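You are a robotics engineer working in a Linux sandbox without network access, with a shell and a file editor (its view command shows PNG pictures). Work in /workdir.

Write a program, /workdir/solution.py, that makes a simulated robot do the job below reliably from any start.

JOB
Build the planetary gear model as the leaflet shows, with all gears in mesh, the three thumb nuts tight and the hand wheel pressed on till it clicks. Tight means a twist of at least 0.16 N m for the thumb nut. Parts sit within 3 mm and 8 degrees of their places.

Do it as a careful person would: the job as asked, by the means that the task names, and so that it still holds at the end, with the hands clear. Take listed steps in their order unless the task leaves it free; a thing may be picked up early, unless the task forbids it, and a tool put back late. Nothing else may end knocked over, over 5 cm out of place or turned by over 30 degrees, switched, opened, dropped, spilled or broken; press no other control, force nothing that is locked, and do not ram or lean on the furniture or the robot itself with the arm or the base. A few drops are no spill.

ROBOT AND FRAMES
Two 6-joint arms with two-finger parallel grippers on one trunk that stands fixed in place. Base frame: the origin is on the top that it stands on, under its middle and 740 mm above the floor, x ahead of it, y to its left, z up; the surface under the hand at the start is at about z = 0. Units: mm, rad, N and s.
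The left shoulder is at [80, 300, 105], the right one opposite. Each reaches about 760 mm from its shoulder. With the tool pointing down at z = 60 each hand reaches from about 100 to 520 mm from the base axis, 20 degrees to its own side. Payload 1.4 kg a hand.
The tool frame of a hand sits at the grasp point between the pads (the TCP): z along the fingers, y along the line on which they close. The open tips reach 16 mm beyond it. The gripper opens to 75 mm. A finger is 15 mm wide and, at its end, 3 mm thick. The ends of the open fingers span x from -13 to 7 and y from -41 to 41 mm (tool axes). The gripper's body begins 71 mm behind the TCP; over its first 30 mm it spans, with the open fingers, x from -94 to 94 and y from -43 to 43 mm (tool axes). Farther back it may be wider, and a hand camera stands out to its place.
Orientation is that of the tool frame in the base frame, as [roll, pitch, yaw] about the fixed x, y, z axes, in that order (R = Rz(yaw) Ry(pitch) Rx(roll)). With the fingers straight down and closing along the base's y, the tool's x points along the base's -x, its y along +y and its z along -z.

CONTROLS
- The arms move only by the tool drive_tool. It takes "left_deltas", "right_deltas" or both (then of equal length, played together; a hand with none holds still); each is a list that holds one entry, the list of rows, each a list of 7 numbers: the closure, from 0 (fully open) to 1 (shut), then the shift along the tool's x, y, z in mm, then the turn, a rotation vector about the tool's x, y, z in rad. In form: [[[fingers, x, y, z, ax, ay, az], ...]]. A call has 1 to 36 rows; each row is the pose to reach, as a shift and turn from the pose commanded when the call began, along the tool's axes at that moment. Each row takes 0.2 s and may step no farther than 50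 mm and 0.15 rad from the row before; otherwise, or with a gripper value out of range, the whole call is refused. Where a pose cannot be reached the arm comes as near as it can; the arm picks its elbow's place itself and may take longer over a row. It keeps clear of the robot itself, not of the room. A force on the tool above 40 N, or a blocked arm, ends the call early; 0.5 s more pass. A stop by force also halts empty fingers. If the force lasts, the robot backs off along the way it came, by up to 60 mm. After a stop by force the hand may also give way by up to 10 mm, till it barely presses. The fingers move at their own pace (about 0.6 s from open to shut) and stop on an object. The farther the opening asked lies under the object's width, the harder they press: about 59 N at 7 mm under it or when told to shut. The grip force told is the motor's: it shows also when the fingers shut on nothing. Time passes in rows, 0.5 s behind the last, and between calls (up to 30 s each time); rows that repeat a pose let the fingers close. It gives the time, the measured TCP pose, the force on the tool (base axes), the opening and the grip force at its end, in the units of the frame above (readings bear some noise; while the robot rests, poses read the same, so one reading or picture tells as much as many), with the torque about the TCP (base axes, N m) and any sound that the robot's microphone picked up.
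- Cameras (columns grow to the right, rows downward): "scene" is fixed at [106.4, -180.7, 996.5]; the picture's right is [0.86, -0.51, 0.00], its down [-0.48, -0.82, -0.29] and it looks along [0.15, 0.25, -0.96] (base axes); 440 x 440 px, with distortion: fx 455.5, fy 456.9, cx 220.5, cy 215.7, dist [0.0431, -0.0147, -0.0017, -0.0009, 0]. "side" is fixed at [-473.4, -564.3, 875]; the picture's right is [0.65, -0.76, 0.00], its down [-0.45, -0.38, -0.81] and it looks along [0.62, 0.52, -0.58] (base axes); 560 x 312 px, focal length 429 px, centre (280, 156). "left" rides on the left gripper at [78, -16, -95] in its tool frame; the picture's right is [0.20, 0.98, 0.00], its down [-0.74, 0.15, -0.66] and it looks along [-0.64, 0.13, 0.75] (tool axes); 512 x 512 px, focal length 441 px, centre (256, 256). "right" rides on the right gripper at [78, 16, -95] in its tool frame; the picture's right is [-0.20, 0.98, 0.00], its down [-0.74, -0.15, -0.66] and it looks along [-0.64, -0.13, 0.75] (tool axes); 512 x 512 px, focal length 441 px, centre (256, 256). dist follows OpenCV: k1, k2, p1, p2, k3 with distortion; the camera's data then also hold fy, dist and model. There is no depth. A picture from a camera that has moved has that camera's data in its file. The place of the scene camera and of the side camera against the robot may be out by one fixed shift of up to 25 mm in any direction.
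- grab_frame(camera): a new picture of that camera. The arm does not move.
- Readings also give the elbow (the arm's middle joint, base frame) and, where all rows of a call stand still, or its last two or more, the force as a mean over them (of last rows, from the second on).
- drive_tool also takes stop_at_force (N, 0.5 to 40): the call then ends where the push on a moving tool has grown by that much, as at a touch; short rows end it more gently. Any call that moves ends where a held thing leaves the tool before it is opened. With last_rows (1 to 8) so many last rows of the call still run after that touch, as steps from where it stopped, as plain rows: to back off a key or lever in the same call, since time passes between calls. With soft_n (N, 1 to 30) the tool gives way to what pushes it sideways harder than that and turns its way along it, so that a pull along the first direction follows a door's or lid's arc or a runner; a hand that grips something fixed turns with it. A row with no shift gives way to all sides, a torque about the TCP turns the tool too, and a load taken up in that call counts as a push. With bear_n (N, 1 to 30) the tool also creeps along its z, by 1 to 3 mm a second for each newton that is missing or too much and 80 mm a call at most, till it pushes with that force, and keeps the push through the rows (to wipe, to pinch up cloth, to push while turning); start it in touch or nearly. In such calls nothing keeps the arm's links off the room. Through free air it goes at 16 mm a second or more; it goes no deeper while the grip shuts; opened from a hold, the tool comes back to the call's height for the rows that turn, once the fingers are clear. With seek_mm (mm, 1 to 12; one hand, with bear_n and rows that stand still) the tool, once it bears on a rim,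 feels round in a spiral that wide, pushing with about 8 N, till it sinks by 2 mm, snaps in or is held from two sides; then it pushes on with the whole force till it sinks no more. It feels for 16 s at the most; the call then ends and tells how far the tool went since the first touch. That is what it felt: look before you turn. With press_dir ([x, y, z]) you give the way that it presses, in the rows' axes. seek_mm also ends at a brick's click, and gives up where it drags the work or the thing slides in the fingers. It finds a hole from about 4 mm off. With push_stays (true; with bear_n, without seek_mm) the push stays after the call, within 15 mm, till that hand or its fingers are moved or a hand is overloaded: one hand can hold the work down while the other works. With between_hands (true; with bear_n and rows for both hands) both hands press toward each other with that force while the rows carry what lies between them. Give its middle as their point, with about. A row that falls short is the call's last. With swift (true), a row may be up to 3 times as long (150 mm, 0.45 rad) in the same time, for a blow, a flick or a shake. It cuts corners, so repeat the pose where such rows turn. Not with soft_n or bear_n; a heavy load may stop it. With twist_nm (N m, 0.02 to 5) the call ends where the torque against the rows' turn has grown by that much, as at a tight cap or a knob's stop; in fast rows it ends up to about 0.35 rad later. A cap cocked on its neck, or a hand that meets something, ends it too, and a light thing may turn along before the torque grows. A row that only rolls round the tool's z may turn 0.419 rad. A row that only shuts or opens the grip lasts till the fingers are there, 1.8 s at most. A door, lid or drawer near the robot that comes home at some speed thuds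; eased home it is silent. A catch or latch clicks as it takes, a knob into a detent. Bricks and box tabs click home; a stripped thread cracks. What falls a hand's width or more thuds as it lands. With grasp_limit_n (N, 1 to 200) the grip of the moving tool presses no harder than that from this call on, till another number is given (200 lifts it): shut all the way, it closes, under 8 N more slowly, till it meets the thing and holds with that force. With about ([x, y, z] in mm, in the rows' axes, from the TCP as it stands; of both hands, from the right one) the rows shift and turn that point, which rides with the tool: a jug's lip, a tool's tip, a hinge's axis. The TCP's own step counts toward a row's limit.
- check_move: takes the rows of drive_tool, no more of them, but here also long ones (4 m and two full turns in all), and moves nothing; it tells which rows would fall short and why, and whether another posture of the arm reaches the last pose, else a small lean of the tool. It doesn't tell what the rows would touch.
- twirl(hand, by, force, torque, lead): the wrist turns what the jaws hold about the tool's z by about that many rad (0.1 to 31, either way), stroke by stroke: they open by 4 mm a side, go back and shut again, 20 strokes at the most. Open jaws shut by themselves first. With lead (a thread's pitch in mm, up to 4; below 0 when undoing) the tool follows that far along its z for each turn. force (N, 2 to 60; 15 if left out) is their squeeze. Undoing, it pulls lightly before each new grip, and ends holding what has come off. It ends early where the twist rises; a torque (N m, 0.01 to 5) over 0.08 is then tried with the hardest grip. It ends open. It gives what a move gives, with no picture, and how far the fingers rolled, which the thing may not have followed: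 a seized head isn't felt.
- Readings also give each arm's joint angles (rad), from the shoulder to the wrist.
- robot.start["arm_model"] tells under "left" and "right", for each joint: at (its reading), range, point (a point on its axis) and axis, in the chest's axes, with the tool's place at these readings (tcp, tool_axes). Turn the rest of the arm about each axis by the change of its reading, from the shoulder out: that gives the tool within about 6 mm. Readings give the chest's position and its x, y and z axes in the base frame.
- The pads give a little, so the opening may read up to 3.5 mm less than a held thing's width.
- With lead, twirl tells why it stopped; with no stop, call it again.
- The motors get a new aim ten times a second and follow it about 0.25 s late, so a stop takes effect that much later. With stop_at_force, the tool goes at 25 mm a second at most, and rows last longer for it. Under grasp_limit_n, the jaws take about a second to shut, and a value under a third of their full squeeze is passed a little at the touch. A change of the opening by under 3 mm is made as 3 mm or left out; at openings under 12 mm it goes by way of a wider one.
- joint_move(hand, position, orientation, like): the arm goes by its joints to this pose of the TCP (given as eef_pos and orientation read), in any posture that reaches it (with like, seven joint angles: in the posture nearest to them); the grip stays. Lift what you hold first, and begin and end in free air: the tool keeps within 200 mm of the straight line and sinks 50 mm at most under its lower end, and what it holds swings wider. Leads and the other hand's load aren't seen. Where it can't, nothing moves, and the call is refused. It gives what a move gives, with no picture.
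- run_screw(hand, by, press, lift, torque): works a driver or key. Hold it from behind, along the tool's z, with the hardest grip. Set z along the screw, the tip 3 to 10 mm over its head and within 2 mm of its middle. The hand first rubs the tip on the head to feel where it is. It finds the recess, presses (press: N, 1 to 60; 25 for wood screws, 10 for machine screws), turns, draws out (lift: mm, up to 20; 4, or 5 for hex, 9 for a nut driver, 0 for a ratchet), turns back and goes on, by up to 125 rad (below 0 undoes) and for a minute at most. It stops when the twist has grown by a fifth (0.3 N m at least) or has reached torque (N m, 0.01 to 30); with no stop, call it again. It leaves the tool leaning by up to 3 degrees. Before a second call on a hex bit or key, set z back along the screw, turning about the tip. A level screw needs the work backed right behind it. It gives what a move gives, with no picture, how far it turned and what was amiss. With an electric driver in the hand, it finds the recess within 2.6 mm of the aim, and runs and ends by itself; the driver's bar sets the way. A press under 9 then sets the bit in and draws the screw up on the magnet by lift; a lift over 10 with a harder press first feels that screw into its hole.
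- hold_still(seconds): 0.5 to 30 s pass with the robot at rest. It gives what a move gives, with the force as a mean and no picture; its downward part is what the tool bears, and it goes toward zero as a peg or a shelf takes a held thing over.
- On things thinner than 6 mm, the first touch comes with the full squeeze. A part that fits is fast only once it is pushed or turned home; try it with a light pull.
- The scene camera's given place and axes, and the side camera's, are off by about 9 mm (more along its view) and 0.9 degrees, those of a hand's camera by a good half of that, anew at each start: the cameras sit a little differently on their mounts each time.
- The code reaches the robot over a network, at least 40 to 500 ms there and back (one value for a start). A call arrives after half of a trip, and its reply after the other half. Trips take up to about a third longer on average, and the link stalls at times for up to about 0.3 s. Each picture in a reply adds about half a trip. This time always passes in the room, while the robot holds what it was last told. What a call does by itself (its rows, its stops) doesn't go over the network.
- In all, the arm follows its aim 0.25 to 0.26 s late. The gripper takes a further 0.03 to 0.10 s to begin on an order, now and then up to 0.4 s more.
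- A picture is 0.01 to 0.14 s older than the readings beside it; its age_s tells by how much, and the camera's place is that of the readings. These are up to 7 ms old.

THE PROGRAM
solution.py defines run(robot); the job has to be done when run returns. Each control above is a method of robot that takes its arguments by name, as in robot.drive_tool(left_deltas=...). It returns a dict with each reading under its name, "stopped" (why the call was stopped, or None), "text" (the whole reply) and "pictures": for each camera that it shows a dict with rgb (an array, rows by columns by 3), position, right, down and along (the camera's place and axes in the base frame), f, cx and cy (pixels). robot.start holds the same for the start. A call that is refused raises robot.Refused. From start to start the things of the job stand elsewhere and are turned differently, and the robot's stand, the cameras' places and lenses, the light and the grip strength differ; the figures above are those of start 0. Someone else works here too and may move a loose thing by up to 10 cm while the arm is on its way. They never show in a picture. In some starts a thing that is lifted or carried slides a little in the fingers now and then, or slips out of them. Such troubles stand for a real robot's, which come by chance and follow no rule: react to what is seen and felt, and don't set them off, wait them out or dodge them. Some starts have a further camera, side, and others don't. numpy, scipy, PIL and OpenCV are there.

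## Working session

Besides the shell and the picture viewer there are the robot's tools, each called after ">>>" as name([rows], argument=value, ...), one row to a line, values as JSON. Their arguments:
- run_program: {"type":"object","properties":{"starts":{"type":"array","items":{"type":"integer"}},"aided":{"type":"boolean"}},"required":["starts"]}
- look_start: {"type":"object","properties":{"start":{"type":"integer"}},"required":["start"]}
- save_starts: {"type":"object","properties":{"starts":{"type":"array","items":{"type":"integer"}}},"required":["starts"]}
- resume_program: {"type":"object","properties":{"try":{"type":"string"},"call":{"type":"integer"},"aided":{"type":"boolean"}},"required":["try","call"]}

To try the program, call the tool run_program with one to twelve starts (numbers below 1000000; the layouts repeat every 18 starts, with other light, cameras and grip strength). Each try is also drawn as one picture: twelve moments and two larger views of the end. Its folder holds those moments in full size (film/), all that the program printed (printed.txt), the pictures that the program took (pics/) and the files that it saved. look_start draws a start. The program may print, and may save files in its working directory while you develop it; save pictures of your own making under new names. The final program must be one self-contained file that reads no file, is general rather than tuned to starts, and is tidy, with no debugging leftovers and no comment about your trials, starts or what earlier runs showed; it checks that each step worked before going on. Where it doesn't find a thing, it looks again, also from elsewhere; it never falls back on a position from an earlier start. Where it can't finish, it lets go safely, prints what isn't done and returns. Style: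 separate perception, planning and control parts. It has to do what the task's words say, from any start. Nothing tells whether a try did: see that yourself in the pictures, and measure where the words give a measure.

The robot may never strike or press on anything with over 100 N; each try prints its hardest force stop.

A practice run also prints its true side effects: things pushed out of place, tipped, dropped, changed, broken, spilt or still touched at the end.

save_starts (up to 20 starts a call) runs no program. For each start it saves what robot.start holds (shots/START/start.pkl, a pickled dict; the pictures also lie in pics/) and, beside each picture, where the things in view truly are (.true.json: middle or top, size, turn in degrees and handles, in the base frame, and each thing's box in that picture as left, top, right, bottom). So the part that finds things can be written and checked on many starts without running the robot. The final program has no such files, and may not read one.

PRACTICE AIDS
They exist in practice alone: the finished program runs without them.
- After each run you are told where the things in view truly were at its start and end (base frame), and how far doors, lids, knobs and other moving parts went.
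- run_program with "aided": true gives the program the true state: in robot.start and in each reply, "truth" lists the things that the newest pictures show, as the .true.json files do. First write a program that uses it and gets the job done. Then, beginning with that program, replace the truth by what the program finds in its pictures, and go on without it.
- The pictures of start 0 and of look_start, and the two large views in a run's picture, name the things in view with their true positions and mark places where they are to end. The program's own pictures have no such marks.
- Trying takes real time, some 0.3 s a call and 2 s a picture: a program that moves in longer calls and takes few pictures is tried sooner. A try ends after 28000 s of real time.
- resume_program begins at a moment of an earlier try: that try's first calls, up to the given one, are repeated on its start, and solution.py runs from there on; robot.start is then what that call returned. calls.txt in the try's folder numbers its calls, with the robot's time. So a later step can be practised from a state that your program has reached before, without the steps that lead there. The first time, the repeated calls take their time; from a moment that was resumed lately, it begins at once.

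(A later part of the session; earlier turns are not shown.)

```bash
cd /workdir && cat runs/042_start2/log.txt | cut -c1-200; sed -n '/^class Picture/,$p' src/30_vision.py
```

```text
[82] open now, row open 40 row shut 40
[83]   grip 28.0  F[ 1.7  0.  -0.4] T[-0.04  0.01  0.02] w28.5
[163] shut now, row open 2 row shut 2
[163] END t=10 cpu=1 real=22 mem=114
class Picture:
    def __init__(self, frame, balance=1.0):
        self.frame, self.rgb, self.f = frame, frame["rgb"], frame["f"]
        self.centre = np.array([frame["cx"], frame["cy"]]) - 0.5
        axes = np.stack([frame["right"], frame["down"], frame["along"]], 1)
        self.reported = pose(Rotation.from_matrix(axes).as_matrix(), frame["position"])
        self.clear = np.ones(self.rgb.shape[:2], bool)
        self.balance, self.maps = balance, {}

    @cached_property
    def image(self):
        return cv2.GaussianBlur(np.float32(self.rgb * self.balance), (0, 0), 0.6)

    @cached_property
    def slopes(self):
        return [cv2.Scharr(self.image, -1, *d, scale=1 / 32) for d in ((1, 0), (0, 1))]

    @cached_property
    def light(self):
        return cv2.GaussianBlur(self.image.mean(2), (0, 0), 2)

    def forget(self):
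        """Frees the memory that the derived images take."""
        self.maps = {}
        for name in ("image", "slopes", "light"):
            self.__dict__.pop(name, None)

    def project(self, points):
        return self.centre + self.f * points[..., :2] / np.maximum(points[..., 2:], 1)

    def mask_gripper(self, mount, opening):
        pieces = [[(x, y, z) for x in (8, -60) for y in (-60, 60) for z in (-64, -85)]]
        for side in (1, -1):
            pieces += [on_finger(p, side, opening) for p in (FINGER[1:6], np.r_[FINGER[[0, 1, 5, 6, 7]], FINGER_ROOT])]
        mask = np.zeros(self.clear.shape, np.uint8)
        for piece in pieces:
            cv2.fillConvexPoly(mask, cv2.convexHull(np.round(self.project(apply(inverse(mount), piece))).astype(np.int32)), 1)
        self.clear = cv2.dilate(mask, np.ones((7, 7), np.uint8)) == 0

    def shows(self, uv):
        size = np.array(self.clear.shape[::-1])
        at = np.clip(np.round(uv), 0, size - 1).astype(int)
        return ((at > 1) & (at < size - 2)).all(-1) & self.clear[at[..., 1], at[..., 0]]

    def trace(self, T, edges):
        """Edges as points in the camera's frame, their pixels and their normals in the picture."""
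        points = apply(T, edges[:, :3])
        uv = self.project(points)
        t = self.project(points + 0.1 * edges[:, 3:] @ T[:3, :3].T) - uv
        return points, uv, t[:, ::-1] * (-1, 1) / (norm(t, axis=1)[:, None] + 1e-9)

    def contrast(self, uv, normal, along=(0.0,), dark=False):
        """Strength of the edges with these normals at these pixels: raw, and graded from 0 to 1.

        With `dark`, only edges count whose darker side is the one the normal points to."""
        tangent = normal[..., ::-1] * (-1, 1)
        gx, gy = (np.mean([sample(g, uv + k * tangent) for k in along], 0) for g in self.slopes)
        across, aslant = (np.sqrt(np.mean((gx * d[..., :1] + gy * d[..., 1:]) ** 2, -1)) for d in (normal, tangent))
        grade = np.maximum(across - aslant - 0.4, 0) / (sample(self.light, uv)[..., 0] + 25)
        if dark:
            grade *= np.sum(gx * normal[..., :1] + gy * normal[..., 1:], -1) < 0
        return across, grade / (grade + 0.04) * self.shows(uv)

    def nearest_edges(self, uv, normal, reach, dark):
        """For each pixel, the offset along its normal to the likeliest edge, and that edge's grade."""
        steps = np.arange(-reach - 0.5, reach + 0.51, 0.5)
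        raw, grade = self.contrast(uv[:, None] + steps[:, None] * normal[:, None], normal[:, None], (-1, 0, 1), dark)
        a, b, c = raw[:, :-2], raw[:, 1:-1], raw[:, 2:]
        grade = grade[:, 1:-1] * ((b >= a) & (b > c))
        offset = steps[1:-1] + np.clip(0.25 * (a - c) / np.minimum(a - 2 * b + c, -1e-6), -0.5, 0.5)
        best = np.arange(len(uv)), np.argmax(grade * np.exp(-(offset / reach) ** 2), 1)
        return offset[best], grade[best]

    def visible(self, shape, T, others=(), spacing=3.0, slop=1.0):
        """The edges of a shape at T that should be in view, and their share of its outline."""
        eye = inverse(T)[:3, 3]
        edges = shape.outline(eye, spacing * norm(eye) / self.f)
        points = apply(T, edges[:, :3])
        keep = self.shows(self.project(points)) & (points[:, 2] > 20)
        for other, place in others:
            back = inverse(place)
            keep &= ~other.hides(apply(back, points), back[:3, 3], slop)
        return edges[keep], keep.mean() if len(keep) else 0.0

    def sensitivity(self, T, edges, points, normal):
        """How far each edge moves along its normal, in pixels, for a twist of the shape."""
        g = self.f / points[:, 2:] * np.c_[normal, -np.sum(normal * points[:, :2], 1) / points[:, 2]] @ T[:3, :3]
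        return np.c_[g, np.cross(edges[:, :3], g)]

    def edge_maps(self, blur):
        if blur not in self.maps:
            self.maps[blur] = smeared(self.edge_maps(0), blur) if blur else oriented_edges(self.image, self.clear)
        return self.maps[blur]

    def match(self, uv, normal, blur):
        """How well each of many outlines lies on edges with these normals, from 0 to 1."""
        at = np.clip(np.round(uv), 0, self.clear.shape[0] - 1).astype(int)
        return self.edge_maps(blur)[facing_of(bearing_of(normal.T)), at[..., 1], at[..., 0]].mean(1) / 255

    def slide(self, shape, T, reach, others):
        """Shifts a shape across the line of sight to where it meets most edges. Gives the score and the pose."""
        edges, seen = self.visible(shape, T, others, spacing=5.0)
        if seen < 0.5:
            return 0.0, T
        _, uv, normal = self.trace(T, edges)
        shifts = np.stack(np.meshgrid(*[np.linspace(-reach, reach, 15)] * 2), -1).reshape(-1, 2)
        scores = self.match(uv + shifts[:, None] * self.f / T[2, 3], normal, 2)
        return scores.max(), shift(*shifts[scores.argmax()]) @ T

    def search(self, shape, T, covariance, others=(), count=400):
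        """The pose near T at which a shape meets most edges, found by a shrinking random search."""
        edges = self.visible(shape, T, others)[0]
        if len(edges) < 6:
            return T
        edges = edges[np.linspace(0, len(edges) - 1, min(len(edges), 140)).astype(int)]
        points, _, normal = self.trace(T, edges)
        J = self.sensitivity(T, edges, points, normal)
        stiffness, prior = J.T @ J / len(J), np.linalg.inv(covariance)
        spread = np.sqrt(np.trace(stiffness @ covariance))
        random = np.random.default_rng(0)
        x = random.standard_normal((3 * count, 6)) @ np.linalg.cholesky(covariance).T
        for blur in [b for b in (6, 6, 4, 4) if b < 0.6 * spread] + [2, 2, 1, 1]:
            turned = np.einsum("kij,nj->kni", Rotation.from_rotvec(x[:, 3:]).as_matrix(), edges[:, :3], optimize=True)
            score = self.match(self.project(apply(T, turned + x[:, None, :3])), normal, blur) - 0.003 * np.sum(x @ prior * x, 1)
            best = x[np.argsort(-score)[:count // 16]]
            stride = np.linalg.cholesky(np.linalg.inv(stiffness / (0.4 * blur) ** 2 + 4 * prior))
            x = np.r_[best, np.repeat(best, 16, 0) + random.standard_normal((16 * len(best), 6)) @ stride.T]
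        return T @ from_twist(best[0])

    def fit(self, shape, T, prior, reaches=(4, 3, 2, 2), others=(), mean=None):
        """Fits a shape's pose to the edges near it; `prior` is the information about `mean`, in the shape's frame."""
        mean = T if mean is None else mean
        for reach in reaches:
            edges, seen = self.visible(shape, T, others)
            if len(edges) < 6:
                return Fit(T, np.zeros((6, 6)), np.zeros(6), 0.0, 0.0)
            points, uv, normal = self.trace(T, edges)
            offset, grade = self.nearest_edges(uv, normal, reach, shape.dark)
            J = self.sensitivity(T, edges, points, normal)
            x, away, scale = np.zeros(6), to_twist(inverse(mean) @ T), max(0.6, 0.3 * reach)
            for _ in range(4):
                weight = grade / (1 + ((offset - J @ x) / scale) ** 2) ** 2 / scale ** 2
                H, b = J.T @ (J * weight[:, None]), J.T @ (weight * offset)
                x = np.linalg.solve(H + prior, b - prior @ away)
            T = T @ from_twist(x)
        score = np.mean(grade * np.exp(-0.5 * ((offset - J @ x) / 0.8) ** 2))
        return Fit(T, H, b - H @ x, score / shape.plainness(inverse(T)[:3, 3]), seen)


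def nominal_mount(side):
    """Where a hand's camera is meant to sit, in the tool's frame."""
    s = 1 if side == "left" else -1
    right, along = np.array([0.203 * s, 0.979, 0]), np.array([-0.643, 0.1333 * s, 0.754])
    return pose(Rotation.from_matrix(np.stack([right, np.cross(along, right), along], 1)).as_matrix(), (77.8, -16 * s, -94.5))


def measure_mount(pictures, side, opening):
    """Where the camera really sits, from the outline of the dark fingers in its pictures."""
    picture = Picture({**pictures[0].frame, "rgb": np.mean([p.rgb for p in pictures], 0)})
    fingers, nominal = Fingers(opening), inverse(nominal_mount(side))
    steps = np.arange(-50.0, 51, 2)
    shifts = np.array(list(itertools.product(steps, steps)))
    light = np.log(picture.image.mean(2) + 15)
    back = adjoint(nominal)
    prior = back.T @ information(5, 5, 5, 0.006, 0.006, 0.006) @ back
    fits = []
    for depth in (-8, 0, 8):
        T = shift(z=depth) @ nominal
        _, uv, normal = picture.trace(T, picture.visible(fingers, T, spacing=8)[0])
        outside, inside = (sample(light, uv[:, None] + shifts + k * normal[:, None]) for k in (-5, 5))
        T = shift(*shifts[np.tanh(2 * (outside - inside)).mean(0).argmax()] * 130 / picture.f) @ T
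        fits.append(picture.fit(fingers, T, prior, (10, 7, 5, 4, 3, 2, 2), mean=nominal))
    return inverse(max(fits, key=lambda f: f.score).pose)


class Ground:
    """A picture laid flat on a level plane, to search it for the faces of parts."""
    RANGE = 480.0

    def __init__(self, picture, camera, z, grain):
        self.z, self.grain = z, grain
        corners = np.array([(u, v, 1.0) for u in (-0.58, 0.58) for v in (-0.58, 0, 0.58)]) @ camera[:3, :3].T
        corners *= ((camera[2, 3] - z) / np.maximum(-corners[:, 2], 0.05))[:, None]
        corners = camera[:2, 3] + corners[:, :2] * np.minimum(1, self.RANGE / norm(corners, axis=1))[:, None]
        self.origin = corners.min(0) - 30
        x, y = (np.arange(a, b, grain, np.float32) for a, b in zip(self.origin, corners.max(0) + 30))
        back = np.float32(inverse(camera) @ shift(z=z))[:3].T
        points = x[:, None] * back[0] + y[:, None, None] * back[1] + back[3]
        uv = picture.project(points)
        self.shown = (picture.shows(uv) & (points[..., 2] > 20) & (norm(points, axis=2) < self.RANGE)).astype(np.uint8)
        self.rgb = sample(cv2.GaussianBlur(picture.image, (0, 0), 0.6 * grain), uv)
        self.grades = oriented_edges(self.rgb, self.shown)

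    def total(self, maps, offsets):
        """The mean of these maps, each read at its offset from every cell."""
        cells = np.round(offsets / self.grain).astype(int)
        h, w = self.shown.shape
        out = np.zeros((h, w), np.uint16)
        for source, (i, j) in zip(maps, cells):
            if abs(i) < w and abs(j) < h:
                out[max(-j, 0):h - max(j, 0), max(-i, 0):w - max(i, 0)] += source[max(j, 0):h + min(j, 0), max(i, 0):w + min(i, 0)]
        return out / np.float32(len(cells))

    def search(self, edges, spots, colour, turns, blur, least, count):
        """Poses of the best matches to a face that has these edges, and this colour at these spots."""
        grades = smeared(self.grades, blur)
        colour = np.uint8(255 * colour(self.rgb)) * self.shown
        best, which = np.zeros((2, *self.shown.shape), np.float32)
        for turn in turns:
            R = rz(turn).T
            facing = facing_of(bearing_of(edges[:, 3:].T) + turn + PI / 2)
            at = (edges[:, :3] @ R)[:, :2]
            if turn == turns[0] or len(turns) > 4:
                shown = np.maximum(self.total([self.shown] * len(at), at), 0.65)
                tint = self.total([colour] * len(spots), (spots @ R)[:, :2]) / shown / 255
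            score = self.total([grades[k] for k in facing], at) / shown / 255 * np.minimum(tint, 1)
            which[score > best] = turn
            best = np.maximum(best, score)
        found = []
        while len(found) < count and best.max() > least:
            j, i = np.unravel_index(best.argmax(), best.shape)
            found.append(pose(rz(which[j, i]), (*(self.origin + self.grain * np.array([i, j])), self.z)))
            cv2.circle(best, (int(i), int(j)), int(min(np.abs(edges[:, :2]).max(), 30) / self.grain) + 1, 0, -1)
        return found


def ramp(x, low, high):
    return np.clip((x - low) / (high - low), 0, 1)


def find_base(picture, camera, base, loose, others=()):
    """The best fit of the base anywhere in a picture, or None. `loose` allows for an uncalibrated camera."""
    ground = Ground(picture, camera, base.levels[0], 3.0)
    bright = np.percentile(ground.rgb.max(2)[ground.shown > 0], 75)

    def slate(rgb):
        return ramp(rgb.max(2) / bright, 1.0, 0.72) * ramp(rgb.min(2) / (rgb.max(2) + 8), 0.5, 0.65)

    square = repeated(line((75, -70, 0), (75, 70, 0), 16), 4)
    spots = np.r_[square[::2, :3] * 0.8, square[1::3, :3] * 0.5]
    prior = information(12, 12, 12, 0.05, 0.05, 0.06) if loose else information(8, 8, 2, 0.01, 0.01, 0.06)
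    fits = []
    for T in ground.search(square, spots, slate, np.arange(0, PI / 2, PI / 36), 3 if loose else 2, 0.1, 2):
        for k in range(4):
            start = inverse(camera) @ T @ pose(rz(k * PI / 2))
            start = picture.search(base, start, np.linalg.inv(prior), others)
            fits.append(picture.fit(base, start, prior, (5, 4, 3, 2, 2), others))
    best = max(fits, key=lambda f: f.score * min(f.seen, 0.6), default=None)
    return best if best and best.score > (0.45 if loose else 0.38) and best.seen > 0.55 else None


def red(rgb):
    return ramp(rgb[..., 1] / (rgb[..., 0] + 1), 0.66, 0.45) * ramp(rgb[..., 0], 20, 40)


def yellow(rgb):
    return ramp((rgb[..., 1] - rgb[..., 2]) / (rgb[..., 0] + 10), 0.27, 0.42)


def white(rgb):
    return ramp(rgb[..., 2] / (rgb[..., 0] + 1), 0.55, 0.72) * ramp(rgb.min(-1), 50, 90)


def black(rgb):
    return ramp(rgb.max(-1), 85, 45)


def blue(rgb):
    return ramp(rgb[..., 2] / (rgb[..., 0] + 10), 1.25, 1.7)


def amber(rgb):
    return np.maximum(yellow(rgb), ramp((rgb[..., 2] + 2) / (rgb[..., 1] + 2), 0.4, 0.27))


def brass(rgb):
    return np.maximum(amber(rgb), ramp(rgb[..., 0], 130, 200) * ramp(rgb[..., 2] / (rgb[..., 0] + 1), 1.02, 0.92))


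def any_colour(rgb):
    return np.ones(rgb.shape[:-1])


# For each part, the large ones first: the colour of its face, the radius of a circle there
# that has this colour, and the height at which to look for the face.
LOOKS = {RING: (blue, 62.0, 26), BRIDGE: (any_colour, 13.0, 26), WHEEL: (red, 14.0, 26), SUN: (red, 12.0, 12),
         PLANET: (yellow, 11.0, 12), BEARING: (red, 7.7, 20), NUT: (brass, 8.0, 20), SPACER: (white, 6.8, 12),
         SLEEVE: (black, 3.0, 20)}


def face_height(shape):
    return shape.face or shape.height


def steepness(T):
    """The sine of the angle at which the camera looks down on the face of a shape at T."""
    return inverse(T)[2, 3] / norm(T[:3, 3])


def side_colour(shape):
    return {NUT: amber, BEARING: white}.get(shape, LOOKS[shape][0])


def colour_match(picture, shape, T):
    """How well a shape at T (in the camera's frame) has its colour, from 0 to 1."""
    colour, radius, _ = LOOKS[shape]
    spots = arc(radius, face_height(shape) if steepness(T) > 0 else shape.foot, radius / 4)
    if abs(steepness(T)) < (0.92 if shape in (NUT, SLEEVE) else 0.25):
        *_, radius, bottom, top = max(shape.tubes(), key=lambda tube: tube[5] - tube[4])
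        colour, spots = side_colour(shape), arc(radius, (bottom + top) / 2, 1.0, bearing_of(inverse(T)[:3, 3]), 1.8)
    uv = picture.project(apply(T, spots[:, :3]))
    uv = uv[picture.shows(uv)]
    return float(colour(sample(picture.image, uv[None])).mean()) if len(uv) else 0.5


def fit_shape(picture, shape, T, covariance, others=(), shaded=False):
    """Fits a shape that is believed to be at T, with this covariance. Colours count unless it is in the hand's shade."""
    covariance = np.array(covariance)
    if not shape.period:
        covariance[5] = covariance[:, 5] = 0
        covariance[5, 5] = 1e-8
    start = picture.search(shape, T, covariance, others)
    fit = picture.fit(shape, start, np.linalg.inv(covariance), (3, 2, 2), others, T)
    if shape in LOOKS and not shaded and colour_match(picture, shape, fit.pose) < 0.4:
        fit.score *= 0.5
    return fit


def sighting_doubt(shape, T, tilt):
    """The covariance of a pose that comes from one picture: its distance is the least sure."""
    sight = T[:3, 3] @ T[:3, :3] / norm(T[:3, 3])
    own = np.diag([1.5, 1.5, 1.0, tilt, tilt, 0.1]) ** 2 + np.pad(40 * np.outer(sight, sight), (0, 3))
    return adjoint(shift(*shape.middle)) @ own @ adjoint(shift(*shape.middle)).T


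def fit_tumbled(picture, camera, shape, point, floor, others):
    """The best fit of a shape that rests any way up on a floor, and is seen in the direction of a point."""
    eye, starts = camera[:3, 3], []
    for R in shape.orientations():
        height = floor - shape.lowest(shape.centred(R, 0))
        T = shape.centred(R, eye + (point - eye) * (height - eye[2]) / (point[2] - eye[2]))
        starts.append(picture.slide(shape, inverse(camera) @ T, 4 + min(shape.radius, 25) / 4, others))
    starts = sorted(starts, key=lambda start: -start[0] * min(1.0, 0.5 + colour_match(picture, shape, start[1])))[:5]
    return max((fit_shape(picture, shape, T, sighting_doubt(shape, T, 0.15), others) for _, T in starts), key=lambda fit: fit.score)


def patches(picture, camera, shape, z):
    """Points at height z, in the directions of patches that have a shape's colour and about its size."""
    mask = cv2.morphologyEx(np.uint8((side_colour(shape)(picture.image) > 0.5) & picture.clear), cv2.MORPH_OPEN, np.ones((5, 5)))
    _, _, stats, centres = cv2.connectedComponentsWithStats(mask)
    for area, uv in zip(stats[1:, cv2.CC_STAT_AREA], centres[1:]):
        sight = camera[:3, :3] @ np.r_[(uv - picture.centre) / picture.f, 1]
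        depth = (camera[2, 3] - z) / max(-sight[2], 0.01)
        if depth * norm(sight) < 400 and 0.2 < area * (depth / picture.f / shape.radius) ** 2 / PI < 3:
            yield camera[:3, 3] + depth * sight


def detect(picture, camera, shapes, wanted, others=(), raised=0.0, tumbled=False):
    """Finds parts of these shapes that `others` do not account for, at poses for which `wanted` holds.

    They are taken to be about upright unless `tumbled` is set."""
    grounds, found, others = {}, [], list(others)
    for shape in (s for s in LOOKS if s in shapes):
        colour, radius, z = LOOKS[shape]
        z, grain = z + raised, 2.0 if shape.radius > 21 else 1.25
        if (z, grain) not in grounds:
            grounds[z, grain] = Ground(picture, camera, z, grain)
        edges = shape.edges(1000 * UP, 1.0)
        edges = edges[np.abs(edges[:, 2] - face_height(shape) + 1) < 1.1]
        edges = edges[np.linspace(0, len(edges) - 1, 48).astype(int)]
        turns = np.arange(0, shape.period, PI / 24) if shape.period else [0.0]
        faces = grounds[z, grain].search(edges, arc(radius, 0, radius / 2)[:, :3], colour, turns, 2, 0.2, 7)
        starts = [(T @ shift(z=-face_height(shape)), k < 2) for k, T in enumerate(faces)]
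        if tumbled:
            starts += [(shift(*p - shape.middle), True) for p in patches(picture, camera, shape, raised + 3 + shape.middle[2])]
        for T, likely in starts:
            start = inverse(camera) @ T
            if not wanted(shape, T) or picture.visible(shape, start, others, slop=2.5)[1] < 0.5:
                continue
            fit = fit_shape(picture, shape, start, sighting_doubt(shape, start, 0.015), others)
            if fit.score < 0.66:
                other = (fit_tumbled(picture, camera, shape, apply(T, shape.middle), raised + 2, others) if tumbled and likely
                         else fit_shape(picture, shape, start, sighting_doubt(shape, start, 0.2), others))
                fit = other if other.score > fit.score + 0.08 else fit
            if fit.score > 0.5 and fit.seen > 0.6 and wanted(shape, camera @ fit.pose):
                found.append((shape, fit))
                others.append((shape, fit.pose))
    return found
```

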